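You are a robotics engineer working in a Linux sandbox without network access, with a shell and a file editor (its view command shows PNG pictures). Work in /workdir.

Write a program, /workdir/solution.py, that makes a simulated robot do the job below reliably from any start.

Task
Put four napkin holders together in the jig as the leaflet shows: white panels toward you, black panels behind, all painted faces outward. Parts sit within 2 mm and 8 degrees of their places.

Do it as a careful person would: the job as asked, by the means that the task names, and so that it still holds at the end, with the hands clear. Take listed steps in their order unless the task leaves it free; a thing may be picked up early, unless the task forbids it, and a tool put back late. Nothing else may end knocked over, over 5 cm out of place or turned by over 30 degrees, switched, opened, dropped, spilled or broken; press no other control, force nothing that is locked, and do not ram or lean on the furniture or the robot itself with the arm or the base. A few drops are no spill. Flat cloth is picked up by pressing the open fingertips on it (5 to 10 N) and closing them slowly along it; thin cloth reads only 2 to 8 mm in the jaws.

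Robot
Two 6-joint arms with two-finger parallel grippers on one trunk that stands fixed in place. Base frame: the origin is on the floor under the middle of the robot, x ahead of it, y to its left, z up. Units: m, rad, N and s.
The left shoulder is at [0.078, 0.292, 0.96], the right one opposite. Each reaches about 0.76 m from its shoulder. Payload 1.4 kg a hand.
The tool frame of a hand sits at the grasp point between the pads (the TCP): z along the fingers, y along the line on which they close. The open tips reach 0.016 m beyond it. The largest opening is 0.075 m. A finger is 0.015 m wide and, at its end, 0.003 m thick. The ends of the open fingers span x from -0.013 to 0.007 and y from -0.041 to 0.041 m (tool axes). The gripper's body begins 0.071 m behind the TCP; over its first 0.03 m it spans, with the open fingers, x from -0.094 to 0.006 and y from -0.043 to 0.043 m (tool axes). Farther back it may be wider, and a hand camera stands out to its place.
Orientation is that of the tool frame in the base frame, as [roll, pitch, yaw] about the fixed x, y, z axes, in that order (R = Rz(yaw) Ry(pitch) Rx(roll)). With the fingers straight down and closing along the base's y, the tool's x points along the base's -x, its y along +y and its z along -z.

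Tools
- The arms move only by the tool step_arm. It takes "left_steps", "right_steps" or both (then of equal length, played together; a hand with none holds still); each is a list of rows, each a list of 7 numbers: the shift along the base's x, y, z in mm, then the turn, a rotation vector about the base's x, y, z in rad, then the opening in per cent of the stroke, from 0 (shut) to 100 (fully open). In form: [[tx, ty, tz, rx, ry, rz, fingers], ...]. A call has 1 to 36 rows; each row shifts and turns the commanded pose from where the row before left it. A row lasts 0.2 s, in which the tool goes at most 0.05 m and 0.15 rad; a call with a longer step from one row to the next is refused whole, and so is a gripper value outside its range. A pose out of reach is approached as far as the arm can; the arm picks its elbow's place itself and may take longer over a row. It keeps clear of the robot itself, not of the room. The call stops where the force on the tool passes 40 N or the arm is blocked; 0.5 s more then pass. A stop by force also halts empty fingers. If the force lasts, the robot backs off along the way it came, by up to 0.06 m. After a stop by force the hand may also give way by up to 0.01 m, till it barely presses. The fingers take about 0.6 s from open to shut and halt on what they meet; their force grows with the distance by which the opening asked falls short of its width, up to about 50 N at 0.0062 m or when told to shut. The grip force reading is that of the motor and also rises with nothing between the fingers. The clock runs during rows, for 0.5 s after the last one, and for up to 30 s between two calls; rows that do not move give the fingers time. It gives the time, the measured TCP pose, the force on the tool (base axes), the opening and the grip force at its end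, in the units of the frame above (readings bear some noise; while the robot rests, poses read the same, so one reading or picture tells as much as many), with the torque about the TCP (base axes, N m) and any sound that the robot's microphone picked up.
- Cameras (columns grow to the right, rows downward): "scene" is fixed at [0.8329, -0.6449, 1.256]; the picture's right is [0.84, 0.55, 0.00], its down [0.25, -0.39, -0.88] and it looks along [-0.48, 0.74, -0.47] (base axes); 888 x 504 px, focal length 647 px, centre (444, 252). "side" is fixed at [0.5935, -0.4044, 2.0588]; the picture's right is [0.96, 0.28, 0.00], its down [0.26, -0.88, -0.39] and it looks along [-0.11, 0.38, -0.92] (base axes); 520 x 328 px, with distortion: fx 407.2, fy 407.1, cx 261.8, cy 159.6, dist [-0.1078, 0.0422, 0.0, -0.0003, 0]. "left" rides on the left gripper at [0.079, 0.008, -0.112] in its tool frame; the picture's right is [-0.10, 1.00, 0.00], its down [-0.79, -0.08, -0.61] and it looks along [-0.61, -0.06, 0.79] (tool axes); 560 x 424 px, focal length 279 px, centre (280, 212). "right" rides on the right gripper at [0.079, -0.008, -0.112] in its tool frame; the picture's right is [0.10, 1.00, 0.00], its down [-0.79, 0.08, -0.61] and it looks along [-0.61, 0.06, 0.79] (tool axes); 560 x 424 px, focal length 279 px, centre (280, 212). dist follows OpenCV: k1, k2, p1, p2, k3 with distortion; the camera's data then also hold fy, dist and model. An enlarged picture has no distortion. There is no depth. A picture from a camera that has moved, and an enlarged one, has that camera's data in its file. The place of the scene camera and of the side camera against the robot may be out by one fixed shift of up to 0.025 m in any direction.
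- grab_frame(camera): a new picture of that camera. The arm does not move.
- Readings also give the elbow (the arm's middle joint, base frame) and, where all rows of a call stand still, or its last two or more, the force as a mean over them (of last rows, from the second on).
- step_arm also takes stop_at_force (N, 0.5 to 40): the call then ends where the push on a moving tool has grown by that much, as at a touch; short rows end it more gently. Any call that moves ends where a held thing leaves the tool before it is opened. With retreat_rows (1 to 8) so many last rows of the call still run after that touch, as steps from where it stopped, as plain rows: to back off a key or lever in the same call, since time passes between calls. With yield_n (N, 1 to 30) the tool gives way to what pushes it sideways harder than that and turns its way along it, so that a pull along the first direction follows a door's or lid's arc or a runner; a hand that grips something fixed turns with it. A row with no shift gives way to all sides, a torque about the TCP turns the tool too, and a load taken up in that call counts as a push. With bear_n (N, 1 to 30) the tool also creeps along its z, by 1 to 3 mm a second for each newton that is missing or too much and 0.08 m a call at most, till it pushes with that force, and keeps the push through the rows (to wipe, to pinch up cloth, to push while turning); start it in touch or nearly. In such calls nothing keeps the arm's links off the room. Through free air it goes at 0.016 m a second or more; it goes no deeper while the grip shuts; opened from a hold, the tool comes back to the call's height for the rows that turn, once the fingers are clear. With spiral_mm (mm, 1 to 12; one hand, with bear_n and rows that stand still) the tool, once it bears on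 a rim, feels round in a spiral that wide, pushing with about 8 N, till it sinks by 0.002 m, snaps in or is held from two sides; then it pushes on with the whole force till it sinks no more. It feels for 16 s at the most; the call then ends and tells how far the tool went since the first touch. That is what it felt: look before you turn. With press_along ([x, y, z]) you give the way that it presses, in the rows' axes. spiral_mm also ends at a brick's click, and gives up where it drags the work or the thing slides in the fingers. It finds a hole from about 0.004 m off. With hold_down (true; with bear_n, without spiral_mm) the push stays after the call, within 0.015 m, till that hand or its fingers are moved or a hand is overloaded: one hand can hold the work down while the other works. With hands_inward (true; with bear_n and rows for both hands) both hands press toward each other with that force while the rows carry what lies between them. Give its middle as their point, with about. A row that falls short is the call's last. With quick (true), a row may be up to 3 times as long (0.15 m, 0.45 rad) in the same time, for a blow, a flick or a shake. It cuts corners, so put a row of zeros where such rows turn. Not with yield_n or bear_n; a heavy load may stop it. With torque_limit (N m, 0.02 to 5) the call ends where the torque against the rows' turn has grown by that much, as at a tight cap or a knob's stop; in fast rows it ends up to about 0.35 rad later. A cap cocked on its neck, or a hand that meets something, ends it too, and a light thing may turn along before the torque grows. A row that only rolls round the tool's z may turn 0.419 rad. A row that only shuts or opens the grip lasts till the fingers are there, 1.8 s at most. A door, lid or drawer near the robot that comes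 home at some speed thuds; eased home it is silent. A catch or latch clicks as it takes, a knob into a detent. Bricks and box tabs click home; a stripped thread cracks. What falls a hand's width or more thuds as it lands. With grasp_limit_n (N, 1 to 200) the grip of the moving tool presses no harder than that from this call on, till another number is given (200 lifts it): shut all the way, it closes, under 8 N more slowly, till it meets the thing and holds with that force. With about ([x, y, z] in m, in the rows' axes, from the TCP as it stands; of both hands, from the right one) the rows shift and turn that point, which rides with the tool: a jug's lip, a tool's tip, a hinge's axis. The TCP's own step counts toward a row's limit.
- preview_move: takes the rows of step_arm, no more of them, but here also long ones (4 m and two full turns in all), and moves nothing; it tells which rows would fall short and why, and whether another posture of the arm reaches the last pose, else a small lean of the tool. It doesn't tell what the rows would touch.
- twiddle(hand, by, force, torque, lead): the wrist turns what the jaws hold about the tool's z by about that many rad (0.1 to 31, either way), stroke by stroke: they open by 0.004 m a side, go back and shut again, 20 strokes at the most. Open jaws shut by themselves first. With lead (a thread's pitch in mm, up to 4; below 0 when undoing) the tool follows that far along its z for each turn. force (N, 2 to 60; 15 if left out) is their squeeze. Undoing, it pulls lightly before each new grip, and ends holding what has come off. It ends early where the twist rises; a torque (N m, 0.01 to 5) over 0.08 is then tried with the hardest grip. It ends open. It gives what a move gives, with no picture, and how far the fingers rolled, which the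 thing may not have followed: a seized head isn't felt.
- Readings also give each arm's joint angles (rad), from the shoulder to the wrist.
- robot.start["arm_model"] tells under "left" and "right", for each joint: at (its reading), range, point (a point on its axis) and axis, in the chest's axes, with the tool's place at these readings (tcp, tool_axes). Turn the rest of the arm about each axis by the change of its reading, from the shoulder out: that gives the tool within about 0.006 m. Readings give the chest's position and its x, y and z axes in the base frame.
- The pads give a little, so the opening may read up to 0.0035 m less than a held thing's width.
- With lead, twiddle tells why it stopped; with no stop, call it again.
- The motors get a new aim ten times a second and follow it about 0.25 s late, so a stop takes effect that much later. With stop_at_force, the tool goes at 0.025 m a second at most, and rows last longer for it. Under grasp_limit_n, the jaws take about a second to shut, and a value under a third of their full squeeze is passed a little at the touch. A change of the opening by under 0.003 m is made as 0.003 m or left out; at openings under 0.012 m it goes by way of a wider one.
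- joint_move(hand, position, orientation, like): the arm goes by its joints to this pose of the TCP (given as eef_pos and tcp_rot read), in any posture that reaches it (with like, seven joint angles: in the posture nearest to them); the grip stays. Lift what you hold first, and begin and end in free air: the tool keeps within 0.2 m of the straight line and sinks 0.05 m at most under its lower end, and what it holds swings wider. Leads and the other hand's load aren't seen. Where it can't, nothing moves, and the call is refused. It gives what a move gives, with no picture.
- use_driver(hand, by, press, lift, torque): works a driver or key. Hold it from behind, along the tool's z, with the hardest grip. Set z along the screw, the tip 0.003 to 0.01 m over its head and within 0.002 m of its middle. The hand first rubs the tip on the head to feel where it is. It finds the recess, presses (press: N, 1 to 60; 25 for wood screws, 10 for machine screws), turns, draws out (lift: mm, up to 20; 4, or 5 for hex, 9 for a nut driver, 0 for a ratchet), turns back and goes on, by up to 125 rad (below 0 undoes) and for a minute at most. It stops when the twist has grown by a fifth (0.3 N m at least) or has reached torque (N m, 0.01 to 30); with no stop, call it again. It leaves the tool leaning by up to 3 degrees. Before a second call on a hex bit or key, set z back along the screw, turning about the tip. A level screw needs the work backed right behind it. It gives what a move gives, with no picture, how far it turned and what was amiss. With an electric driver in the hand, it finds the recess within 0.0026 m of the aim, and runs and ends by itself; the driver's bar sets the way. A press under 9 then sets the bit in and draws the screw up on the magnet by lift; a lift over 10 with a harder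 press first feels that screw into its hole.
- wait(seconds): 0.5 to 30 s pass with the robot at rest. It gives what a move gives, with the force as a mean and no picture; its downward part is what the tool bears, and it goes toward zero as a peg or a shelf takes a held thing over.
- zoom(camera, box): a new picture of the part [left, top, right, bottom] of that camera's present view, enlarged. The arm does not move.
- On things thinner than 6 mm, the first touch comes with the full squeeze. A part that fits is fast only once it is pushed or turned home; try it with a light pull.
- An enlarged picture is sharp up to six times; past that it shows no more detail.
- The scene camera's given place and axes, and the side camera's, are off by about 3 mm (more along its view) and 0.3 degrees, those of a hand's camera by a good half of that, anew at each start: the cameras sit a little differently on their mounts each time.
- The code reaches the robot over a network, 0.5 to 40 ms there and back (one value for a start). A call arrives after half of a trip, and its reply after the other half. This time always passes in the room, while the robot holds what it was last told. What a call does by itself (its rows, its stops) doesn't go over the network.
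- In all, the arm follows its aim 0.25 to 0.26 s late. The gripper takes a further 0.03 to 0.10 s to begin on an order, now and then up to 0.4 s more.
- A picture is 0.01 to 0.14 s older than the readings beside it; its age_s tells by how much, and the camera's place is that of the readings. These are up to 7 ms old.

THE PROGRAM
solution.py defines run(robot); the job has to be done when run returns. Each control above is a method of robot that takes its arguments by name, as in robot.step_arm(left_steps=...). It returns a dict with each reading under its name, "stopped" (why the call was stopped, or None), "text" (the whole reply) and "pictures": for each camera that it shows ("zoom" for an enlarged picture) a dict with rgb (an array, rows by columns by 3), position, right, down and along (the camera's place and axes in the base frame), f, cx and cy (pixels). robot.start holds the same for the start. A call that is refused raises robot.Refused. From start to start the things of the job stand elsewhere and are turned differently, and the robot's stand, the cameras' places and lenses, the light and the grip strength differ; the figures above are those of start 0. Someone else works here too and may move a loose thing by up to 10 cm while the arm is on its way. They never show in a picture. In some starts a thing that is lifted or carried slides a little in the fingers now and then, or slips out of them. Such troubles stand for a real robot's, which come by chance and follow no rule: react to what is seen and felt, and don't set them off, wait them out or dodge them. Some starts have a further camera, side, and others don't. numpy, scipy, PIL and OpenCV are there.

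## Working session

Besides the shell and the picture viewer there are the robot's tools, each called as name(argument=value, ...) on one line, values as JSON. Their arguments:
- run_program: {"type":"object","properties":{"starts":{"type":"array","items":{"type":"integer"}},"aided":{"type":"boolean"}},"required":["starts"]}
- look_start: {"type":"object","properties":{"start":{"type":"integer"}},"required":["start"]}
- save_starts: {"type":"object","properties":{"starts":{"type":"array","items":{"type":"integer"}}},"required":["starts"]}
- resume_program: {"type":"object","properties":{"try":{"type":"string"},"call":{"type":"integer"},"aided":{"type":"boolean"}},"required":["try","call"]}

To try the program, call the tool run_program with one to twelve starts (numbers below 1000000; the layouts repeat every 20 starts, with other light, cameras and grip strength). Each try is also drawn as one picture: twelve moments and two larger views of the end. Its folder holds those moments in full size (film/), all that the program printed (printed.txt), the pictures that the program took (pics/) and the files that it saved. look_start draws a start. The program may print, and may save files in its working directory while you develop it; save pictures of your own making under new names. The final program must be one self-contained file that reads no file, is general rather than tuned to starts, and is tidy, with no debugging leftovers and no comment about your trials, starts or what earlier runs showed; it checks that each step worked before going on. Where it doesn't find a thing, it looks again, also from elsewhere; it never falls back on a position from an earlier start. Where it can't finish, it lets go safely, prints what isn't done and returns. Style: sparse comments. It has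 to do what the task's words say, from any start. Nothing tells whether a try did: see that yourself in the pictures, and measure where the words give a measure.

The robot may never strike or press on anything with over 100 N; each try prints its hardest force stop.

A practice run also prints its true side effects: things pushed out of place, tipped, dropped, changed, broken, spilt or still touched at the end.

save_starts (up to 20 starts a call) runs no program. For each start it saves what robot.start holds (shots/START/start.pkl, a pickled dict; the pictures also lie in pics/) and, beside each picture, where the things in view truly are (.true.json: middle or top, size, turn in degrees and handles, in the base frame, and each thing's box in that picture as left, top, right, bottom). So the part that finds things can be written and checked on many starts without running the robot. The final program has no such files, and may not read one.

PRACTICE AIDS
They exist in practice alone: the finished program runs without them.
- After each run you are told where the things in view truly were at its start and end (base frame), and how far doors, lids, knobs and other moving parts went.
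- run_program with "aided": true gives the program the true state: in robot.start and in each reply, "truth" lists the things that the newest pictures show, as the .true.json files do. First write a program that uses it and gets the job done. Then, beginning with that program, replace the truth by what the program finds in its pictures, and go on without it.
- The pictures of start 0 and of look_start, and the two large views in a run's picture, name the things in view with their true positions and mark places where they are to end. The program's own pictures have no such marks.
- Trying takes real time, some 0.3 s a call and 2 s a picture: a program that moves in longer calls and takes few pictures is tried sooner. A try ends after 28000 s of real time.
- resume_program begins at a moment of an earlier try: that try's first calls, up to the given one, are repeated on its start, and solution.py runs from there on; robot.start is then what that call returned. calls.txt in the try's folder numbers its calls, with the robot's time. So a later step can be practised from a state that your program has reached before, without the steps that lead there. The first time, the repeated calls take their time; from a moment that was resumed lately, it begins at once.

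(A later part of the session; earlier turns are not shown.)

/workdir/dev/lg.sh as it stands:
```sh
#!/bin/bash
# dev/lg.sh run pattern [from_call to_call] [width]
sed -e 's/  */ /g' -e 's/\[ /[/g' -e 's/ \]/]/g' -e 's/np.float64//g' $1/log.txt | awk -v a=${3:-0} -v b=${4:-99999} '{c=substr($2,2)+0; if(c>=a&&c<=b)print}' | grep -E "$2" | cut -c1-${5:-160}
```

```bash
cd /workdir && dev/lg.sh runs/034_start113 "." 880 962 170 | grep -v " cam \| fit base\|CHECKP"
```

```text
1736.4 c880 fit white ['l879z', 'r880z'] 0.69 139 moved [-0.78 -0.04 0.35 0. -0.05 -0.14] at [-68.17 24.94 27.2 -0.52 0.2 -0.5] o1167 o1168
1736.4 c880 LOOK err [-4.19 -1.47 9.76 -0.54 0.21 -0.22]
1736.4 c880 LAND [-4.19 -1.47 9.76 -0.54 0.21 -0.22]
1741.6 c881 l 17 cmd [4.2 0.8 0.1 0.4 -0.2 0.2] got [1.5 -0.4 -0.2 0.5 0.5 0.1] F [-7. -1. 28.] open 2.0 
1741.6 c883 fit white ['l882z', 'r883z'] 0.72 144 moved [0.08 0.01 0.34 0.03 0.01 -0.05] at [-67.16 25.03 27.33 0.02 0.76 -0.48] o1175 o1176
1741.6 c883 LOOK err [-3.18 -1.38 9.88 -0. 0.76 -0.2]
1741.6 c883 LAND [-3.18 -1.38 9.88 -0. 0.76 -0.2]
1746.5 c884 l 16 cmd [2.9 0.8 0.1 -0. -0.7 0.1] got [4.4 1.6 -0.2 -0. -0.7 0.] F [-7. -3. 27.] open 2.2 
1746.5 c886 fit white ['l885z', 'r886z'] 0.54 109 moved [0.04 -0.02 -0.17 -0.01 0.02 0.01] at [-62.03 26.57 26.97 -0.03 0.05 -0.45] o1183 o1184
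1746.5 c886 fit white ['l885z', 'r886z'] 0.54 109 moved [0.01 0.05 -0.19 0.02 0.05 0.07] at [-62.06 26.64 26.95 -0. 0.08 -0.38] o1185 o1186
1746.5 c886 fit white ['l885z', 'r886z'] 0.45 93 moved [14.2 1.3 -3.86 0.58 -18.85 0.99] at [-64.93 27.9 28.48 0.36 3.18 0.62] o1187 o1188
1746.5 c886 fit white ['l885z', 'r886z'] 0.54 107 moved [-17.73 0.02 -1.74 0.04 22.02 -0.01] at [-62.03 26.6 26.97 0. 0.05 -0.46] o1189 o1190
1746.5 c886 fit white ['l885z', 'r886z'] 0.21 50 moved [7.2 2.2 -5.97 3.6 -6. -2.24] at [-85.8 28.81 37.59 4.11 38.02 -1.19] o1191 o1192
1746.5 c886 fit white ['l885z', 'r886z'] 0.22 51 moved [-8.64 -0.86 11.12 2.98 -14.57 -1.59] at [-37.05 25.72 47.93 2.44 -58.52 -3.1] o1193 o1194
1746.5 c886 fit white ['l885z', 'r886z'] 0.13 27 moved [10.52 8.69 12.61 9.86 2.31 2.74] at [-91.13 35.31 71.77 6.94 68.18 7.73] o1195 o1196
1746.5 c886 fit white ['l885z', 'r886z'] 0.25 34 moved [-1.06 -0.28 -9.76 1.73 -0.21 1.79] at [-17.78 26.29 40.52 2.77 -66.16 0.2] o1197 o1198
1746.5 c886 fit white ['l885z', 'r886z'] 0.23 56 moved [1.4 12.51 -7.44 6.25 -6.52 -0.06] at [-102.43 39.14 69.42 4.65 81.43 4.3] o1199 o1200
1746.5 c886 fit white ['l885z', 'r886z'] 0.22 27 moved [-11.91 -4.26 4.13 -4.43 -8.82 -1.59] at [-22.83 22.31 71.28 -4.52 -96.75 1.85] o1201 o1202
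1746.5 c886 LOOK err [1.95 0.16 9.52 -0.05 0.05 -0.17]
1746.5 c886 LAND [1.95 0.16 9.52 -0.05 0.05 -0.17]
1753.8 c887 l 15 cmd [-1.5 -0. 0. 0. -0. 0.1] got [-0.4 0.6 0.6 -0. -0.4 0.1] F [-5. -2. 28.] open 2.2 
1753.8 c889 fit white ['l888z', 'r889z'] 0.54 110 moved [-0.08 -0.04 -0.85 0.08 0.19 -0.1] at [-62.15 27.13 26.74 0.03 -0.16 -0.42] o1209 o1210
1753.8 c889 fit white ['l888z', 'r889z'] 0.55 113 moved [-0.11 0.13 -0.88 0.15 0.25 0.05] at [-62.18 27.3 26.71 0.1 -0.1 -0.27] o1211 o1212
1753.8 c889 fit white ['l888z', 'r889z'] 0.45 95 moved [14.15 0.9 -4.24 0.46 -18.68 0.53] at [-65.09 28.05 28.44 0.25 2.97 0.26] o1213 o1214
1753.8 c889 fit white ['l888z', 'r889z'] 0.55 112 moved [-17.91 -0.03 -2.58 0.06 22.21 -0.04] at [-62.16 27.18 26.72 0.04 -0.13 -0.36] o1215 o1216
1753.8 c889 fit white ['l888z', 'r889z'] 0.23 53 moved [1.36 2.98 -6.03 4.08 -1.06 -2.32] at [-91.89 30.11 37.79 4.51 42.58 -0.98] o1217 o1218
1753.8 c889 fit white ['l888z', 'r889z'] 0.29 57 moved [-4.73 -6.11 10.44 0.09 -19.46 -4.48] at [-33.11 21.13 48.01 -1.48 -63.79 -4.65] o1219 o1220
1753.8 c889 fit white ['l888z', 'r889z'] 0.13 30 moved [-6.49 1.1 -2.45 -0.83 -6.09 0.32] at [-108.54 28.23 56.96 -1.23 59.55 -0.51] o1221 o1222
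1753.8 c889 fit white ['l888z', 'r889z'] 0.25 44 moved [-7.89 0. -8.25 2.99 2.17 1.1] at [-24.64 27.27 42.93 3.52 -64.15 -1.02] o1223 o1224
1753.8 c889 fit white ['l888z', 'r889z'] 0.17 38 moved [9.98 11.67 -5.37 7.12 -4.42 0.03] at [-94.41 38.81 71.78 5.17 83.12 5.12] o1225 o1226
1753.8 c889 fit white ['l888z', 'r889z'] 0.29 29 moved [-3.6 -6.01 -10.56 -4.02 -9.23 -2.04] at [-14.67 21.28 57.6 -4.48 -97.54 1.32] o1227 o1228
1753.8 c889 LOOK err [1.84 0.72 9.3 0.01 -0.15 -0.14]
1753.8 c889 LAND [1.84 0.72 9.3 0.01 -0.15 -0.14]
1761.1 c890 l 15 cmd [-1.4 -0.4 -0. -0. 0.1 0.1] got [-0.2 -0.2 -0.6 0. -0.3 0.1] F [-4. -2. 28.] open 2.2 
1761.1 c892 fit white ['l891z', 'r892z'] 0.56 113 moved [-0.07 0.14 0.61 -0.01 0.37 0.14] at [-62.15 27.09 26.71 0.06 -0.07 -0.19] o1235 o1236
1761.1 c892 fit white ['l891z', 'r892z'] 0.56 113 moved [-0.13 0.21 0.55 0.02 0.43 0.2] at [-62.21 27.16 26.64 0.09 -0.01 -0.14] o1237 o1238
1761.1 c892 fit white ['l891z', 'r892z'] 0.30 68 moved [6.51 1.02 6.92 1.5 -6.76 -0.62] at [-73.07 27.91 38.11 1.55 14.8 -0.67] o1239 o1240
1761.1 c892 fit white ['l891z', 'r892z'] 0.54 108 moved [-18.1 0.09 -1.28 -0.1 22.26 0.15] at [-62.05 27.1 26.66 0.07 -0.18 -0.18] o1241 o1242
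1761.1 c892 fit white ['l891z', 'r892z'] 0.25 57 moved [-1.42 3.42 -6.43 4.3 1.64 -2.34] at [-95.32 30.27 36.03 4.79 45.18 -0.94] o1243 o1244
1761.1 c892 fit white ['l891z', 'r892z'] 0.25 53 moved [-4.91 0.47 9.67 3.44 -17.17 -0.15] at [-32.73 27.53 46.1 3.66 -61.59 -1.75] o1245 o1246
1761.1 c892 fit white ['l891z', 'r892z'] 0.13 22 moved [-7.56 -1.21 6.05 -4.63 6.08 0.69] at [-110.52 25.61 64.33 -4.91 71.58 -2.38] o1247 o1248
1761.1 c892 fit white ['l891z', 'r892z'] 0.25 36 moved [-4.5 -0.09 -11.7 3.03 6.41 1.26] at [-20.55 27.01 38.65 3.82 -60.01 -0.91] o1249 o1250
1761.1 c892 fit white ['l891z', 'r892z'] 0.23 64 moved [-8.95 13.47 -2.43 4.87 9.02 0.54] at [-114.38 40.29 73.91 3.03 96.53 3.96] o1251 o1252
1761.1 c892 fit white ['l891z', 'r892z'] 0.20 24 moved [-1.45 -1.8 0.8 -4.58 -5.03 0.79] at [-11.8 25.32 68.46 -2.45 -93.42 4.03] o1253 o1254
1761.1 c892 LOOK err [1.84 0.68 9.27 0.04 -0.07 0.09]
1761.1 c892 LAND [1.84 0.68 9.27 0.04 -0.07 0.09]
1766.0 c893 l 4 cmd [0.3 0.2 16.1 0. -0. -0.] got [1.7 0.7 6.7 0.2 -0.4 -0.] F [-1. 0. -1.] open 2.0 
1766.0 c895 fit white ['l894z', 'r895z'] 0.47 104 moved [-1.67 0.1 -3.92 0.04 0.46 -0.06] at [-61.73 28.05 29.44 0.28 0.01 -0.28] o1261 o1262
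1766.0 c895 fit white ['l894z', 'r895z'] 0.50 105 moved [-0.99 0.26 5.94 -0.29 -0.67 0.36] at [-61.06 28.21 39.3 -0.05 -1.12 0.13] o1263 o1264
1766.0 c895 fit white ['l894z', 'r895z'] 0.42 93 moved [15.59 0.35 -8.73 0.77 -21.41 -0.41] at [-61.77 28.24 29.59 1. 0.14 -0.43] o1265 o1266
1766.0 c895 fit white ['l894z', 'r895z'] 0.53 110 moved [-15.33 -0.27 -5.74 0.01 22.7 0.39] at [-57.49 27.73 29.5 0.37 0.25 0.07] o1267 o1268
1766.0 c895 fit white ['l894z', 'r895z'] 0.21 56 moved [4.16 2.22 1.93 2.63 -10.39 -2.09] at [-87.39 30.04 51.32 3.3 33.15 -1.14] o1269 o1270
1766.0 c895 fit white ['l894z', 'r895z'] 0.21 45 moved [-12.68 -5.89 5.19 1.77 1.69 -5.29] at [-38.96 22.12 48.88 0.06 -42.74 -5.96] o1271 o1272
1766.0 c895 fit white ['l894z', 'r895z'] 0.16 37 moved [8.93 9.71 6.14 8.68 2.79 2.24] at [-91.62 37.46 71.11 6.37 68.2 6.86] o1273 o1274
1766.0 c895 fit white ['l894z', 'r895z'] 0.35 50 moved [-3.85 -0.12 -9.96 -0.76 -20.26 2.56] at [-18.57 27.88 47.53 1.43 -86.69 2.63] o1275 o1276
1766.0 c895 fit white ['l894z', 'r895z'] 0.16 49 moved [-9.4 -0.8 -6.23 -2.55 15.63 -3.35] at [-112.45 26.89 76.56 0.31 103.14 -4.85] o1277 o1278
1766.0 c895 fit white ['l894z', 'r895z'] 0.18 26 moved [-4.01 -0.41 0.56 -3.67 4.48 1.82] at [-13.17 27.55 75.16 -0.91 -83.92 3.94] o1279 o1280
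1766.0 c895 LOOK err [2.25 1.64 11.99 0.26 0.01 -0.]
1770.6 c896 l 1 cmd [-1.9 -0.8 1.5 -0.2 0. -0.] got [-0. -0. 1.6 0.1 -0.1 -0.] F [1. 2. 1.] open 2.0 
1770.6 c898 fit white ['l897z', 'r898z'] 0.42 95 moved [-0.22 0.24 -0.14 0.84 -0.01 -0.15] at [-61.88 28.38 30.89 1.22 -0.11 -0.45] o1287 o1288
1770.6 c898 fit white ['l897z', 'r898z'] 0.48 103 moved [1.44 0.19 10.1 -0.3 -2.24 0.54] at [-60.22 28.32 41.14 0.09 -2.35 0.25] o1289 o1290
1770.6 c898 fit white ['l897z', 'r898z'] 0.41 95 moved [15.45 0.37 -3.75 0.59 -18.37 -0.4] at [-64.86 28.43 33.12 0.96 3.52 -0.49] o1291 o1292
1770.6 c898 fit white ['l897z', 'r898z'] 0.50 104 moved [-14.21 -0.37 -1.72 -0.03 22. 0.66] at [-56.38 27.8 30.89 0.51 -0.1 0.24] o1293 o1294
1770.6 c898 fit white ['l897z', 'r898z'] 0.23 61 moved [8.39 2.22 2.97 2.99 -10.45 -2.13] at [-87.04 30.18 52.23 3.78 33.43 -1.07] o1295 o1296
1770.6 c898 fit white ['l897z', 'r898z'] 0.20 36 moved [-3.44 -7.23 -0.43 1.21 -1.35 -5.01] at [-28.14 20.94 40.95 -0.19 -45.45 -5.59] o1297 o1298
1770.6 c898 fit white ['l897z', 'r898z'] 0.15 38 moved [-5.38 -2.32 -1.66 -3.74 5.64 0.7] at [-110.18 25.54 64.75 -3.75 71.5 -1.71] o1299 o1300
1770.6 c898 fit white ['l897z', 'r898z'] 0.32 33 moved [4.36 0.04 -2.88 -0.51 1.89 3.29] at [-7.42 28.17 53.17 2.11 -64.18 2.82] o1301 o1302
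1770.6 c898 fit white ['l897z', 'r898z'] 0.25 68 moved [-3.22 0.05 -3.57 1.52 9.06 0.75] at [-110.28 27.81 82.25 0.5 96.95 1.7] o1303 o1304
1770.6 c898 fit white ['l897z', 'r898z'] 0.18 26 moved [-7.13 -0.98 0.4 -4.19 -1.39 1.76] at [-12.44 27.07 74.9 -1.23 -89.43 4.27] o1305 o1306
1770.6 c898 LOOK err [3.77 1.91 23.69 0.06 -2.34 0.53]
1775.0 c899 l 1 cmd [-1.3 -1.6 -10.3 0. 2.4 -0.3] got [-1.1 -0.9 -5.6 -0.2 1.7 -0.1] F [-4. -1. 13.] open 2.0 
1775.0 c901 fit white ['l900z', 'r901z'] 0.45 90 moved [-0.09 -0.1 -1.98 0.09 1.32 -0.08] at [-62.93 27.2 33.57 -0. 0.66 0.05] o1313 o1314
1775.0 c901 fit white ['l900z', 'r901z'] 0.49 103 moved [-2.08 -0.14 -6.81 0.56 4. -0.51] at [-64.92 27.16 28.74 0.46 3.34 -0.38] o1315 o1316
1775.0 c901 fit white ['l900z', 'r901z'] 0.48 99 moved [12.73 -0.11 -11.81 0.47 -17.96 -0.63] at [-64.95 27.18 28.74 0.47 3.38 -0.36] o1317 o1318
1775.0 c901 fit white ['l900z', 'r901z'] 0.48 100 moved [-15.94 -1.09 -8.67 0.5 23.93 -1.19] at [-63.16 26.21 27.81 0.15 1.28 -1.16] o1319 o1320
1775.0 c901 fit white ['l900z', 'r901z'] 0.20 48 moved [4.62 1.41 3.8 2.16 -10.57 -2.3] at [-84.94 28.68 54.54 2.83 32.76 -1.13] o1321 o1322
1775.0 c901 fit white ['l900z', 'r901z'] 0.26 57 moved [-8.86 -6.15 7.67 1.03 -13.39 -5.3] at [-41.93 21.14 50.86 -1.24 -58. -5.52] o1323 o1324
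1775.0 c901 fit white ['l900z', 'r901z'] 0.16 34 moved [5.61 9.66 6.79 8.58 1.25 1.94] at [-91.16 36.91 71.43 6.52 66.44 6.91] o1325 o1326
1775.0 c901 fit white ['l900z', 'r901z'] 0.25 53 moved [-10.88 0.15 -8.67 4.08 3.29 0.66] at [-33.36 27.42 46.05 3.82 -63.34 -1.82] o1327 o1328
1775.0 c901 fit white ['l900z', 'r901z'] 0.18 37 moved [4. 11.26 -9.34 7.22 -7.52 -0.15] at [-94.24 38.48 70.88 5.77 79.69 5.61] o1329 o1330
1775.0 c901 fit white ['l900z', 'r901z'] 0.30 32 moved [1.6 -7.32 -13.76 -3.05 -7.2 -2.35] at [-15.36 19.93 55.61 -4.46 -95.82 0.38] o1331 o1332
1775.0 c901 LOOK err [-0.94 0.75 11.29 0.45 3.35 -0.1]
1779.5 c902 l 1 cmd [-2.2 0.2 3.1 -0.4 -3.3 -0.1] got [-2.5 0.9 0.1 0.1 -2.1 -0.1] F [2. 0. 5.] open 2.0 
1779.5 c904 fit white ['l903z', 'r904z'] 0.49 104 moved [-0.92 0.12 -0.09 -0. 0.81 0.09] at [-66.31 28.22 28.6 0.54 2.07 -0.37] o1339 o1340
1779.5 c904 fit white ['l903z', 'r904z'] 0.49 105 moved [-0.95 0.15 -0.1 -0.01 0.82 0.12] at [-66.34 28.25 28.59 0.53 2.08 -0.34] o1341 o1342
1779.5 c904 fit white ['l903z', 'r904z'] 0.35 76 moved [12.26 0.36 -0.71 0.83 -14.81 -0.51] at [-70.59 28.46 33.62 1.44 8.45 -0.75] o1343 o1344
1779.5 c904 fit white ['l903z', 'r904z'] 0.46 98 moved [-16.95 0.05 -3.13 0.16 19.97 0.11] at [-64.05 28.12 26.88 0.69 -0.77 -0.42] o1345 o1346
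1779.5 c904 fit white ['l903z', 'r904z'] 0.23 55 moved [-0.59 3.49 -9.32 4.71 0.75 -2.46] at [-97.51 31.57 36.77 5.83 45.99 -0.98] o1347 o1348
1779.5 c904 fit white ['l903z', 'r904z'] 0.27 58 moved [-8.43 -6.35 12.27 0.42 -17.54 -5.33] at [-39.05 21.68 50.34 -0.92 -60.28 -5.59] o1349 o1350
1779.5 c904 fit white ['l903z', 'r904z'] 0.14 29 moved [10.23 9.79 8.53 8.79 6.29 2.69] at [-95.33 37.84 70.81 6.51 73.45 7.08] o1351 o1352
1779.5 c904 fit white ['l903z', 'r904z'] 0.23 37 moved [-0.58 -0.32 -8.5 0.86 -9.42 2.05] at [-18.95 27.66 43.22 2.66 -74.14 1.14] o1353 o1354
1779.5 c904 fit white ['l903z', 'r904z'] 0.23 57 moved [-7.63 0.15 -10.73 1.95 14.81 -4.55] at [-115.13 28.15 69.79 5.4 104.01 -2.7] o1355 o1356
1779.5 c904 fit white ['l903z', 'r904z'] 0.16 22 moved [-2.9 -0.86 0.48 -4.18 -1.99 1.67] at [-15.02 27.06 69.45 -1.41 -88.67 4.33] o1357 o1358
1779.5 c904 LOOK err [-2.32 1.81 11.15 0.52 2.07 -0.08]
1783.7 c905 l 1 cmd [0. -0.7 2.9 -0.5 -2. -0.] got [-1.9 -0.3 0.7 -0.2 -1.8 0.2] F [1. 1. 5.] open 2.0 
1783.7 c907 fit white ['l906z', 'r907z'] 0.48 103 moved [-0.25 0.04 0.16 0.01 -0. 0.02] at [-66.68 27.82 29.37 0.38 0.29 -0.17] o1365 o1366
1783.7 c907 fit white ['l906z', 'r907z'] 0.50 106 moved [-0.22 0.08 0.2 0.04 -0.04 0.05] at [-66.64 27.86 29.41 0.42 0.25 -0.15] o1367 o1368
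1783.7 c907 fit white ['l906z', 'r907z'] 0.30 67 moved [10.18 0.5 0.33 0.88 -14.02 -0.57] at [-73.84 28.25 34.99 1.3 8.27 -0.62] o1369 o1370
1783.7 c907 fit white ['l906z', 'r907z'] 0.47 99 moved [-16.06 -0.06 -2.93 0.15 19.14 0.04] at [-64.13 27.74 27.82 0.57 -2.57 -0.18] o1371 o1372
1783.7 c907 fit white ['l906z', 'r907z'] 0.25 57 moved [5.42 2.98 -14.76 4.72 -2.85 -2.24] at [-92.89 30.7 31.55 5.55 41.42 -0.63] o1373 o1374
1783.7 c907 fit white ['l906z', 'r907z'] 0.26 53 moved [-5.58 -6.78 10.64 0.53 -18.62 -5.32] at [-37.21 21.05 49.7 -1.03 -62.32 -5.33] o1375 o1376
1783.7 c907 fit white ['l906z', 'r907z'] 0.17 34 moved [9.84 8.96 9.42 9.55 7.92 2.99] at [-97.34 36.66 71.87 6.9 74.07 7.89] o1377 o1378
1783.7 c907 fit white ['l906z', 'r907z'] 0.29 46 moved [3.3 -0.38 -6.32 -0.83 -19.46 3.07] at [-16.19 27.47 46.6 1.63 -85.13 3.44] o1379 o1380
1783.7 c907 fit white ['l906z', 'r907z'] 0.25 62 moved [-7.04 0.03 -10.25 2.92 18.32 -4.74] at [-116.4 27.72 70.5 6.16 106.55 -2.03] o1381 o1382
1783.7 c907 fit white ['l906z', 'r907z'] 0.18 25 moved [-2.84 -1.23 0.47 -3.85 -4.43 1.48] at [-16.27 26.63 70.79 -1.36 -92.08 4.32] o1383 o1384
1783.7 c907 LOOK err [-2.7 1.41 11.93 0.36 0.29 0.11]
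1788.2 c908 l 1 cmd [1.9 -0.8 -3.8 -0.3 -0.2 -0.1] got [0.4 -0.3 -1. -0.1 -0.2 -0.1] F [0. 0. 12.] open 2.0 
1788.2 c910 fit white ['l909z', 'r910z'] 0.48 102 moved [-0.59 -0.08 0.98 -0.09 0.56 -0.02] at [-66.66 27.41 29.31 0.23 0.67 -0.32] o1391 o1392
1788.2 c910 fit white ['l909z', 'r910z'] 0.48 104 moved [-0.59 -0.08 0.99 -0.1 0.55 -0.02] at [-66.65 27.4 29.32 0.22 0.66 -0.33] o1393 o1394
1788.2 c910 fit white ['l909z', 'r910z'] 0.49 105 moved [16.95 -0.09 -4.48 -0.11 -21.46 0.02] at [-66.65 27.4 29.33 0.22 0.65 -0.32] o1395 o1396
1788.2 c910 fit white ['l909z', 'r910z'] 0.50 105 moved [-16.16 -0.18 -2.13 0.11 19.65 -0.03] at [-63.91 27.29 27.7 0.42 -2.24 -0.32] o1397 o1398
1788.2 c910 fit white ['l909z', 'r910z'] 0.26 57 moved [3.9 2.88 -12.72 4.57 -0.85 -2.22] at [-93.91 30.39 32.74 5.41 43.24 -0.8] o1399 o1400
1788.2 c910 fit white ['l909z', 'r910z'] 0.16 32 moved [-13.84 -1.74 5.57 4.54 5.23 -3.31] at [-45.17 25.73 43.63 3.42 -38.64 -4.99] o1401 o1402
1788.2 c910 fit white ['l909z', 'r910z'] 0.16 32 moved [9.38 8.89 11.04 9.46 8.13 2.91] at [-97.24 36.43 72.61 6.9 74.11 7.61] o1403 o1404
1788.2 c910 fit white ['l909z', 'r910z'] 0.28 46 moved [2.91 -0.85 -5.5 0.06 -18.26 2.21] at [-16.29 26.63 46.36 1.8 -84.13 2.05] o1405 o1406
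1788.2 c910 fit white ['l909z', 'r910z'] 0.26 68 moved [-5.85 -0.27 -9.88 2.47 15.71 -4.7] at [-114.6 27.29 69.95 5.78 103.77 -2.51] o1407 o1408
1788.2 c910 fit white ['l909z', 'r910z'] 0.20 20 moved [-1.93 -0.54 0.12 -5.51 -20.4 2.78] at [-15.04 26.96 69.32 -1.92 -108.17 6.94] o1409 o1410
< truncated lines 118-149 >
... at [-63.39 26.11 27.03 -0.57 0.23 -0.13] o1475 o1476
1803.4 c919 fit white ['l918z', 'r919z'] 0.25 60 moved [7.29 2.07 0.42 2.86 -9.18 -1.97] at [-85.98 28.19 41.75 3. 35.35 -0.93] o1477 o1478
1803.4 c919 fit white ['l918z', 'r919z'] 0.23 52 moved [-12.79 -3.72 11.49 1.89 -6.89 -3.9] at [-39.84 22.48 48.61 -0.07 -50.31 -4.18] o1479 o1480
1803.4 c919 fit white ['l918z', 'r919z'] 0.14 33 moved [1.48 10.2 8.07 8.71 -4.59 2.12] at [-101.26 36.45 64.97 5.98 61.81 6.61] o1481 o1482
1803.4 c919 fit white ['l918z', 'r919z'] 0.30 45 moved [-4.48 -0.35 -10.52 3.35 0.44 1.1] at [-20.14 25.99 40.83 3.28 -65. -0.53] o1483 o1484
1803.4 c919 fit white ['l918z', 'r919z'] 0.20 48 moved [-9.19 0.63 -6.13 -0.51 10.26 0.66] at [-114.9 27.03 68.75 -1.41 98.79 -0.21] o1485 o1486
1803.4 c919 fit white ['l918z', 'r919z'] 0.30 39 moved [-5.9 -7.16 4.62 -2.45 2.31 -4.07] at [-16.34 19.35 73.43 -5.29 -85.07 -0.86] o1487 o1488
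1803.4 c919 LOOK err [0.6 -0.31 9.59 -0.59 0.24 0.13]
1810.3 c920 STOP stopped in row 12 (left hand): the force on the tool passed its limit at 43 N (the readings are from after the stop); the commanded pose is now the me
1810.3 c920 l 12 cmd [-1. -0.4 -11.5 0.6 -0.2 -0.1] got [-0.2 -0.4 -0.2 0.3 -0.3 0.1] F [-5. -1. 21.] open 2.0 
1810.3 c922 fit white ['l921z', 'r922z'] 0.62 133 moved [0.02 -0.03 0.16 0.05 0.02 -0.04] at [-63.26 25.9 27.02 -0.26 -0.03 -0.07] o1495 o1496
1810.3 c922 fit white ['l921z', 'r922z'] 0.63 134 moved [0.03 -0.05 0.17 0.06 0.01 -0.07] at [-63.25 25.88 27.03 -0.25 -0.03 -0.1] o1497 o1498
1810.3 c922 fit white ['l921z', 'r922z'] 0.58 126 moved [14.89 0.16 -3.25 0.42 -19.02 -0.14] at [-65.43 26.06 28.94 0.06 2.94 -0.19] o1499 o1500
1810.3 c922 fit white ['l921z', 'r922z'] 0.61 131 moved [-17.73 -0.2 -1.25 0.01 21.97 -0.23] at [-63.21 25.81 27.05 -0.25 -0.07 -0.18] o1501 o1502
1810.3 c922 fit white ['l921z', 'r922z'] 0.25 55 moved [7.4 2.16 -5.48 3.79 -3.9 -2.15] at [-86.72 28.06 38.03 3.94 40.04 -0.71] o1503 o1504
1810.3 c922 fit white ['l921z', 'r922z'] 0.28 42 moved [6.43 -0.05 0.41 4.27 -13.85 0.33] at [-23.09 26.05 36.71 4.13 -57.87 -1.32] o1505 o1506
1810.3 c922 fit white ['l921z', 'r922z'] 0.20 46 moved [-8.73 -2.75 -0.12 -4.98 -3.83 0.44] at [-111.41 23.18 59.06 -5.17 62.08 -2.62] o1507 o1508
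1810.3 c922 fit white ['l921z', 'r922z'] 0.30 61 moved [-14.81 0.29 -3.41 3.18 1.66 0.71] at [-32.53 26.5 46.29 3.21 -64.36 -1.11] o1509 o1510
1810.3 c922 fit white ['l921z', 'r922z'] 0.36 68 moved [-4.84 -0.32 -8.42 0.46 6.55 -7.3] at [-109.58 25.68 68.5 5.44 94.41 -5.68] o1511 o1512
1810.3 c922 fit white ['l921z', 'r922z'] 0.27 53 moved [-19.45 -0.27 4.73 1.53 14.93 0.85] at [-31.26 26.03 71.27 1.92 -73.11 -0.37] o1513 o1514
1810.3 c922 LOOK err [0.73 -0.51 9.57 -0.28 -0.02 0.21]
1817.3 c923 STOP stopped in row 12 (left hand): the force on the tool passed its limit at 42 N (the readings are from after the stop); the commanded pose is now the me
1817.3 c923 l 12 cmd [-0.9 0.2 -11.6 0.3 0. -0.2] got [0. 0.4 -0.1 -0.3 -0.4 0.1] F [-5. -2. 19.] open 2.2 
1817.3 c925 fit white ['l924z', 'r925z'] 0.62 133 moved [-0.37 0.13 0.14 0.01 0.39 0.08] at [-63.18 26.13 27.01 -0.54 -0.05 0.1] o1521 o1522
1817.3 c925 fit white ['l924z', 'r925z'] 0.60 129 moved [-0.38 0.14 0.13 -0.01 0.38 0.1] at [-63.19 26.14 27. -0.56 -0.05 0.11] o1523 o1524
1817.3 c925 fit white ['l924z', 'r925z'] 0.53 116 moved [13.4 0.39 -1.53 0.68 -16.26 -0.11] at [-66.43 26.35 30.54 0.06 5.31 -0.16] o1525 o1526
1817.3 c925 fit white ['l924z', 'r925z'] 0.59 124 moved [-16.19 0.04 -0.16 -0.49 20.11 0.11] at [-61.28 26.14 28.28 -0.85 -2.32 0.38] o1527 o1528
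1817.3 c925 fit white ['l924z', 'r925z'] 0.26 62 moved [7.31 2.1 -2.08 3.12 -8.06 -1.75] at [-86.36 28.1 41.17 2.89 35.5 -0.72] o1529 o1530
1817.3 c925 fit white ['l924z', 'r925z'] 0.25 56 moved [-10.96 -4.03 10.91 1.65 -6.51 -3.81] at [-40.2 22.23 47.43 -0.22 -50.92 -4.09] o1531 o1532
1817.3 c925 fit white ['l924z', 'r925z'] 0.14 33 moved [3.55 9.38 3.05 7.37 -10.7 4.61] at [-98.76 35.48 61.86 3.08 54.71 7.8] o1533 o1534
1817.3 c925 fit white ['l924z', 'r925z'] 0.37 53 moved [-2.6 -9.18 -8.4 -0.93 2.13 -5.24] at [-20.18 17.26 41.56 -3.99 -64.24 -3.77] o1535 o1536
1817.3 c925 fit white ['l924z', 'r925z'] 0.33 87 moved [-3.5 -0.47 -8.86 0.48 8.19 -6.09] at [-107.99 25.78 67.61 4.21 95.72 -4.92] o1537 o1538
1817.3 c925 fit white ['l924z', 'r925z'] 0.29 32 moved [-2.9 -6.07 6.02 -4.55 -21.46 -2.05] at [-14.7 20.57 72.81 -5.53 -109.8 2.42] o1539 o1540
1817.3 c925 LOOK err [0.8 -0.28 9.57 -0.56 -0.04 0.38]
1822.4 c926 l 4 cmd [0.2 0.1 16.1 0. -0. -0.] got [-1.8 -1.9 8. -0.5 0.8 -0.1] F [3. 2. -1.] open 2.0 
1822.4 c928 fit white ['l927z', 'r928z'] 0.50 110 moved [-0.96 0.04 -2.44 0.17 0.34 -0.09] at [-66.74 23.87 32.61 -0.83 1.12 -0.09] o1547 o1548
1822.4 c928 fit white ['l927z', 'r928z'] 0.50 111 moved [-0.98 0.04 -2.45 0.14 0.35 -0.08] at [-66.76 23.87 32.6 -0.85 1.13 -0.08] o1549 o1550
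1822.4 c928 fit white ['l927z', 'r928z'] 0.38 88 moved [8.88 0.5 0.56 1.29 -10.4 -0.59] at [-73.77 24.37 41.17 0.35 12.38 -0.62] o1551 o1552
1822.4 c928 fit white ['l927z', 'r928z'] 0.51 109 moved [-17.32 0.12 2.27 -0.22 20.64 -0.17] at [-65.38 24.04 38.48 -1.1 -0.58 0.22] o1553 o1554
1822.4 c928 fit white ['l927z', 'r928z'] 0.25 59 moved [6.98 1.87 -2.25 2.97 -9.71 -1.9] at [-89.21 25.89 49.83 2.47 35.08 -1.11] o1555 o1556
1822.4 c928 fit white ['l927z', 'r928z'] 0.17 31 moved [-13.4 -1.86 3.31 4.11 11.24 -3.39] at [-45.47 22.25 47.23 1.85 -31.94 -4.27] o1557 o1558
1822.4 c928 fit white ['l927z', 'r928z'] 0.19 43 moved [-1.02 -1.17 -4.93 -2.47 8.72 1.55] at [-105.48 23.1 62.86 -4.3 75.45 -0.57] o1559 o1560
1822.4 c928 fit white ['l927z', 'r928z'] 0.21 44 moved [-7.43 -0.37 -8.89 2.71 -3.55 1.16] at [-27.56 24.01 48.18 2.41 -68.78 0.04] o1561 o1562
1822.4 c928 fit white ['l927z', 'r928z'] 0.40 82 moved [-9.32 0.11 -4.61 0.4 2.6 -9.61] at [-115.56 24.68 80.85 6.69 91.25 -8.09] o1563 o1564
1822.4 c928 fit white ['l927z', 'r928z'] 0.32 38 moved [-1.27 -8.62 0.54 -3. -22.39 -2.67] at [-15.26 16.06 74.26 -5.34 -109.54 0.85] o1565 o1566
1822.4 c928 LOOK err [-2.76 -2.53 15.17 -0.85 1.13 0.19]
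1826.7 c929 l 1 cmd [1.1 1.1 -0.4 0.8 -1.1 -0.1] got [-0.5 1.2 -1.1 0.6 -0.9 0.1] F [1. 2. -1.] open 2.0 
1826.7 c931 fit white ['l930z', 'r931z'] 0.51 113 moved [0.52 -0.11 -0.07 -0.05 0.01 0.07] at [-65.76 25.52 31.4 -0.29 0.2 0.04] o1573 o1574
1826.7 c931 fit white ['l930z', 'r931z'] 0.51 114 moved [0.52 -0.12 -0.07 -0.05 0.01 0.07] at [-65.75 25.51 31.4 -0.29 0.2 0.04] o1575 o1576
1826.7 c931 fit white ['l930z', 'r931z'] 0.37 87 moved [9.37 0.49 3.61 1.32 -9.44 -0.68] at [-74.7 26.08 40.89 1.1 12.75 -0.58] o1577 o1578
1826.7 c931 fit white ['l930z', 'r931z'] 0.52 113 moved [-18.07 -0.07 2.88 -0.22 21.93 0.05] at [-65.66 25.65 35.63 -0.32 0.13 0.2] o1579 o1580
1826.7 c931 fit white ['l930z', 'r931z'] 0.27 65 moved [6.6 2.12 -5.83 3. -11.04 -1.9] at [-91.8 27.73 43.51 3.14 33.15 -0.93] o1581 o1582
1826.7 c931 fit white ['l930z', 'r931z'] 0.40 78 moved [-11.4 -8.65 8.97 -0.05 2.35 -6.69] at [-42.15 17.2 49.91 -2.62 -41.41 -6.12] o1583 o1584
1826.7 c931 fit white ['l930z', 'r931z'] 0.22 52 moved [-6. -0.38 -0.23 -2.17 8.66 1.34] at [-113.18 25.32 65.65 -3.29 74.83 -0.4] o1585 o1586
1826.7 c931 fit white ['l930z', 'r931z'] 0.28 35 moved [6.58 -0.7 -3.32 0.79 0.16 2.55] at [-11.62 25.32 51.52 2.26 -65.64 2.13] o1587 o1588
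1826.7 c931 fit white ['l930z', 'r931z'] 0.24 60 moved [-6.4 -0.05 7.68 -0.26 -2.31 1.53] at [-115.51 25.78 92.19 -1.96 85.87 0.53] o1589 o1590
1826.7 c931 fit white ['l930z', 'r931z'] 0.27 31 moved [1.55 -7.57 8.23 -3.92 -26.69 -1.36] at [-10.22 18.6 80.66 -4.32 -114.43 2.55] o1591 o1592
1826.7 c931 LOOK err [-1.77 -0.89 13.95 -0.31 0.21 0.32]
1831.2 c932 l 1 cmd [1. 0.2 -5.9 0.2 -0.1 -0.2] got [1.2 -0.1 -4.2 0.5 -0.2 -0.4] F [2. 1. 0.] open 2.0 
1831.2 c934 fit white ['l933z', 'r934z'] 0.56 124 moved [0.02 -0.03 0.76 -0.08 -0.19 0.02] at [-64.34 25.84 27.98 0.08 -0.19 -0.3] o1599 o1600
1831.2 c934 fit white ['l933z', 'r934z'] 0.57 127 moved [0.02 -0.03 0.76 -0.09 -0.2 0.02] at [-64.34 25.83 27.99 0.08 -0.19 -0.3] o1601 o1602
1831.2 c934 fit white ['l933z', 'r934z'] 0.41 94 moved [12.99 0.48 -4.93 0.5 -17.26 -0.25] at [-69.26 26.38 27.85 0.73 4.74 -0.45] o1603 o1604
1831.2 c934 fit white ['l933z', 'r934z'] 0.58 126 moved [-17.66 -0.01 0.03 -0.33 20.22 0.13] at [-63.36 25.82 28.8 -0.17 -1.77 -0.13] o1605 o1606
1831.2 c934 fit white ['l933z', 'r934z'] 0.29 69 moved [9.46 2.11 -21.06 2.12 -20.92 -1.56] at [-87.29 28.03 23.58 2.73 23.09 -0.96] o1607 o1608
1831.2 c934 fit white ['l933z', 'r934z'] 0.25 53 moved [-8.44 -4.46 8.98 1.91 -8.34 -3.91] at [-37.4 21.33 46.17 0.54 -52.31 -4.75] o1609 o1610
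1831.2 c934 fit white ['l933z', 'r934z'] 0.21 50 moved [-4.14 0.69 -7.18 -0.98 -10.73 0.56] at [-109.9 26.61 53.89 -1.05 55.27 -0.39] o1611 o1612
1831.2 c934 fit white ['l933z', 'r934z'] 0.27 48 moved [-5.25 -0.5 -9.38 3.45 1.85 1.03] at [-21.85 25.26 41.89 3.84 -64.12 -1.31] o1613 o1614
1831.2 c934 fit white ['l933z', 'r934z'] 0.35 98 moved [-5.76 -0. -10.22 1.31 15.51 -6.6] at [-113.71 25.92 69.46 6.35 103.41 -4.74] o1615 o1616
1831.2 c934 fit white ['l933z', 'r934z'] 0.16 23 moved [-6.45 -1.17 1.17 -1.72 4.12 1.43] at [-16.87 24.57 70.13 -0.07 -83.86 2.25] o1617 o1618
1831.2 c934 LOOK err [-0.36 -0.57 10.54 0.06 -0.18 -0.02]
1835.7 c935 l 1 cmd [0.3 0.3 -2.2 -0. 0.1 0.] got [0.2 0.5 -1.8 -0.1 0.1 0.1] F [-4. -2. 6.] open 2.0 
1835.7 c937 fit white ['l936z', 'r937z'] 0.50 111 moved [-0.29 0.12 0.41 0.06 0.08 0.06] at [-64.46 26.35 26.6 0.04 -0.05 -0.17] o1625 o1626
1835.7 c937 fit white ['l936z', 'r937z'] 0.50 111 moved [-0.29 0.12 0.41 0.06 0.08 0.06] at [-64.46 26.35 26.6 0.04 -0.05 -0.17] o1627 o1628
1835.7 c937 fit white ['l936z', 'r937z'] 0.36 83 moved [11.99 0.5 -4.47 0.61 -16.46 -0.29] at [-69.79 26.74 27.24 0.64 5.41 -0.42] o1629 o1630
1835.7 c937 fit white ['l936z', 'r937z'] 0.50 110 moved [-18.66 0.14 -1.06 0.07 22.07 0.05] at [-64.45 26.35 26.6 0.04 -0.06 -0.17] o1631 o1632
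1835.7 c937 fit white ['l936z', 'r937z'] 0.25 59 moved [6.2 2.4 -4.41 3.56 -6.51 -2.05] at [-89.83 28.67 39. 4.08 37.36 -0.84] o1633 o1634
1835.7 c937 fit white ['l936z', 'r937z'] 0.26 56 moved [-8.77 -1.11 11.56 3.35 -12.01 -1.69] at [-38.07 25.1 47.48 2.62 -56.12 -3.11] o1635 o1636
1835.7 c937 fit white ['l936z', 'r937z'] 0.25 55 moved [-6.37 -0.27 -0.92 -2.09 10.61 1.2] at [-111.22 26.03 58.69 -2.72 76.47 -0.4] o1637 o1638
1835.7 c937 fit white ['l936z', 'r937z'] 0.35 68 moved [-21.68 -7.66 -0.48 -0.03 -4.34 -5.89] at [-38.78 18.55 49.27 -3.38 -70.41 -5.38] o1639 o1640
1835.7 c937 fit white ['l936z', 'r937z'] 0.33 93 moved [-6.83 0.07 -9.17 0.92 10.34 -6.78] at [-113.8 26.39 68.76 5.92 98.12 -5.07] o1641 o1642
1835.7 c937 fit white ['l936z', 'r937z'] 0.32 67 moved [-25.72 0.03 4.08 2.02 14.83 0.74] at [-36.69 26.27 71.23 2.18 -73.28 -1.04] o1643 o1644
1835.7 c937 LOOK err [-0.48 -0.06 9.16 0.02 -0.04 0.11]
1841.7 c938 l 8 cmd [0.1 -0.1 -11.8 -0. 0. -0.1] got [-1.3 -1.2 -5.3 -0.4 0.2 0.] F [-6. -2. 28.] open 2.2 
1841.7 c940 fit white ['l939z', 'r940z'] 0.71 144 moved [0.34 0.04 5.47 -0.26 -0.2 0.11] at [-65.64 24.85 26.76 -0.57 -0.01 -0.05] o1651 o1652
1841.7 c940 LOOK err [-1.66 -1.56 9.31 -0.59 -0.01 0.23]
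1841.7 c940 LAND [-1.66 -1.56 9.31 -0.59 -0.01 0.23]
1846.5 c941 l 15 cmd [1.3 1. 0.1 0.5 -0. -0.1] got [0.6 -0.2 -0.1 0. 0.4 -0.] F [-8. -2. 28.] open 2.2 
1846.5 c943 fit white ['l942z', 'r943z'] 0.69 141 moved [-0.48 -0.01 0.32 -0.02 -0.09 -0.03] at [-65.93 24.67 27. -0.58 0.31 -0.09] o1659 o1660
1846.5 c943 LOOK err [-1.95 -1.74 9.56 -0.6 0.31 0.19]
1846.5 c943 LAND [-1.95 -1.74 9.56 -0.6 0.31 0.19]
1851.5 c944 l 16 cmd [1.5 1.2 0.1 0.5 -0.2 -0.1] got [0.1 0.3 0.1 0.2 -0.1 -0.1] F [-8. -2. 28.] open 2.2 
1851.5 c946 fit white ['l945z', 'r946z'] 0.72 147 moved [-0.03 0.03 -0.19 -0.03 -0.05 -0.01] at [-65.72 25.16 26.93 -0.41 0.14 -0.18] o1667 o1668
1851.5 c946 LOOK err [-1.74 -1.25 9.49 -0.43 0.14 0.1]
1851.5 c946 LAND [-1.74 -1.25 9.49 -0.43 0.14 0.1]
1856.3 c947 l 15 cmd [1.3 0.7 0.1 0.3 -0.1 -0.] got [0.1 -0.1 -0.5 0.2 -0. -0.] F [-9. -2. 30.] open 2.2 
1856.3 c949 fit white ['l948z', 'r949z'] 0.65 130 moved [1.83 -0.08 0.53 0.1 0.25 0.22] at [-63.76 25.11 26.92 -0.16 0.38 -0.01] o1675 o1676
1856.3 c949 LOOK err [0.23 -1.3 9.48 -0.18 0.38 0.27]
1856.3 c949 LAND [0.23 -1.3 9.48 -0.18 0.38 0.27]
1861.1 c950 l 15 cmd [-0.1 0.9 0.1 0.1 -0.3 -0.2] got [0.3 0.1 -0.3 -0.2 0.1 -0.1] F [-10. -1. 30.] open 2.2 
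1861.1 c952 fit white ['l951z', 'r952z'] 0.65 130 moved [-0.02 -0.01 0.4 -0.03 -0.09 -0.02] at [-63.62 25.08 27.05 -0.35 0.4 -0.11] o1683 o1684
1861.1 c952 LOOK err [0.37 -1.33 9.61 -0.37 0.41 0.17]
1861.1 c952 LAND [0.37 -1.33 9.61 -0.37 0.41 0.17]
1866.0 c953 l 15 cmd [-0.2 0.9 0.1 0.3 -0.3 -0.1] got [-0.4 0.1 -0.2 0.3 -0.4 -0.1] F [-8. -3. 30.] open 2.2 
1866.0 c955 fit white ['l954z', 'r955z'] 0.67 131 moved [0.08 -0.02 0.02 -0.04 0.11 -0.04] at [-63.52 25.42 26.88 -0.05 0.1 -0.26] o1691 o1692
1866.0 c955 LOOK err [0.46 -0.99 9.44 -0.07 0.1 0.02]
1866.0 c955 LAND [0.46 -0.99 9.44 -0.07 0.1 0.02]
1868.8 c956 l 4 cmd [0.2 0.1 16.1 0. -0. -0.] got [3.4 4.4 8.4 1.1 -0.5 0.] F [1. -0. -2.] open 2.0 
1868.8 c958 fit white ['l957z', 'r958z'] 0.50 102 moved [-1.3 0.05 -1.83 0.01 -0.34 -0.14] at [-61. 30.9 33.44 1.1 -0.77 -0.39] o1699 o1700
1868.8 c958 fit white ['l957z', 'r958z'] 0.47 100 moved [-1.76 0.05 -6.1 0.14 0.54 -0.29] at [-61.45 30.9 29.17 1.23 0.1 -0.55] o1701 o1702
1868.8 c958 fit white ['l957z', 'r958z'] 0.43 94 moved [8.66 0.28 -6.51 0.6 -15.27 -1.11] at [-66.15 31.12 33.17 1.94 6.28 -0.79] o1703 o1704
1868.8 c958 fit white ['l957z', 'r958z'] 0.47 93 moved [-14.59 0.06 -5.57 -0.19 18.98 0.39] at [-58.63 30.78 31.28 0.77 -3.46 -0.26] o1705 o1706
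1868.8 c958 fit white ['l957z', 'r958z'] 0.24 55 moved [1.19 1.57 3.16 1.94 -10.37 -2.38] at [-85.98 32.26 52.58 3.88 33.15 -1.09] o1707 o1708
1868.8 c958 fit white ['l957z', 'r958z'] 0.24 59 moved [-10.62 0.39 8.32 4.49 -7.33 -1.41] at [-40.72 30.86 52.49 4.67 -51.72 -3.85] o1709 o1710
1868.8 c958 fit white ['l957z', 'r958z'] 0.13 25 moved [8.89 7.15 8.85 6.72 -3.33 1.8] at [-86.09 37.59 71.94 6.11 62.14 6.06] o1711 o1712
1868.8 c958 fit white ['l957z', 'r958z'] 0.33 54 moved [-2.39 -8.68 -7.27 -0.55 -14.17 -5.6] at [-22.32 21.46 48.91 -2.97 -80.59 -5.74] o1713 o1714
1868.8 c958 fit white ['l957z', 'r958z'] 0.24 55 moved [-6.33 -0.81 1.62 0.79 9.9 0.95] at [-103.43 29.3 80.3 1.22 97.46 2.22] o1715 o1716
1868.8 c958 fit white ['l957z', 'r958z'] 0.59 83 moved [-25.86 1.15 -14.11 -0.42 -4.9 0.72] at [-40.86 30.93 57.01 0.81 -93.32 -0.4] o1717 o1718
1868.8 c958 LOOK err [2.99 4.49 15.99 1.08 -0.77 -0.11]
1868.8 c958 SETBACK the white part does not go in
1873.6 c959 l 3 cmd [0.2 0.1 22.7 0. -0. -0.] got [1. 1.5 22.2 0.3 -0.4 -0.1] F [-0. -0. -1.] open 2.0 
1873.6 c959 SETBACK DROP white at [-60. 33. 56.]
1874.6 c960 l 2 cmd [0.2 0.1 15.1 0. -0. -0.] got [0.6 0.2 14.6 -0. 0. 0.] F [-0. -1. -2.] open 16.9 
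1875.9 c961 SETBACK a white part is no longer where it was
1875.9 c961 SEARCH
```

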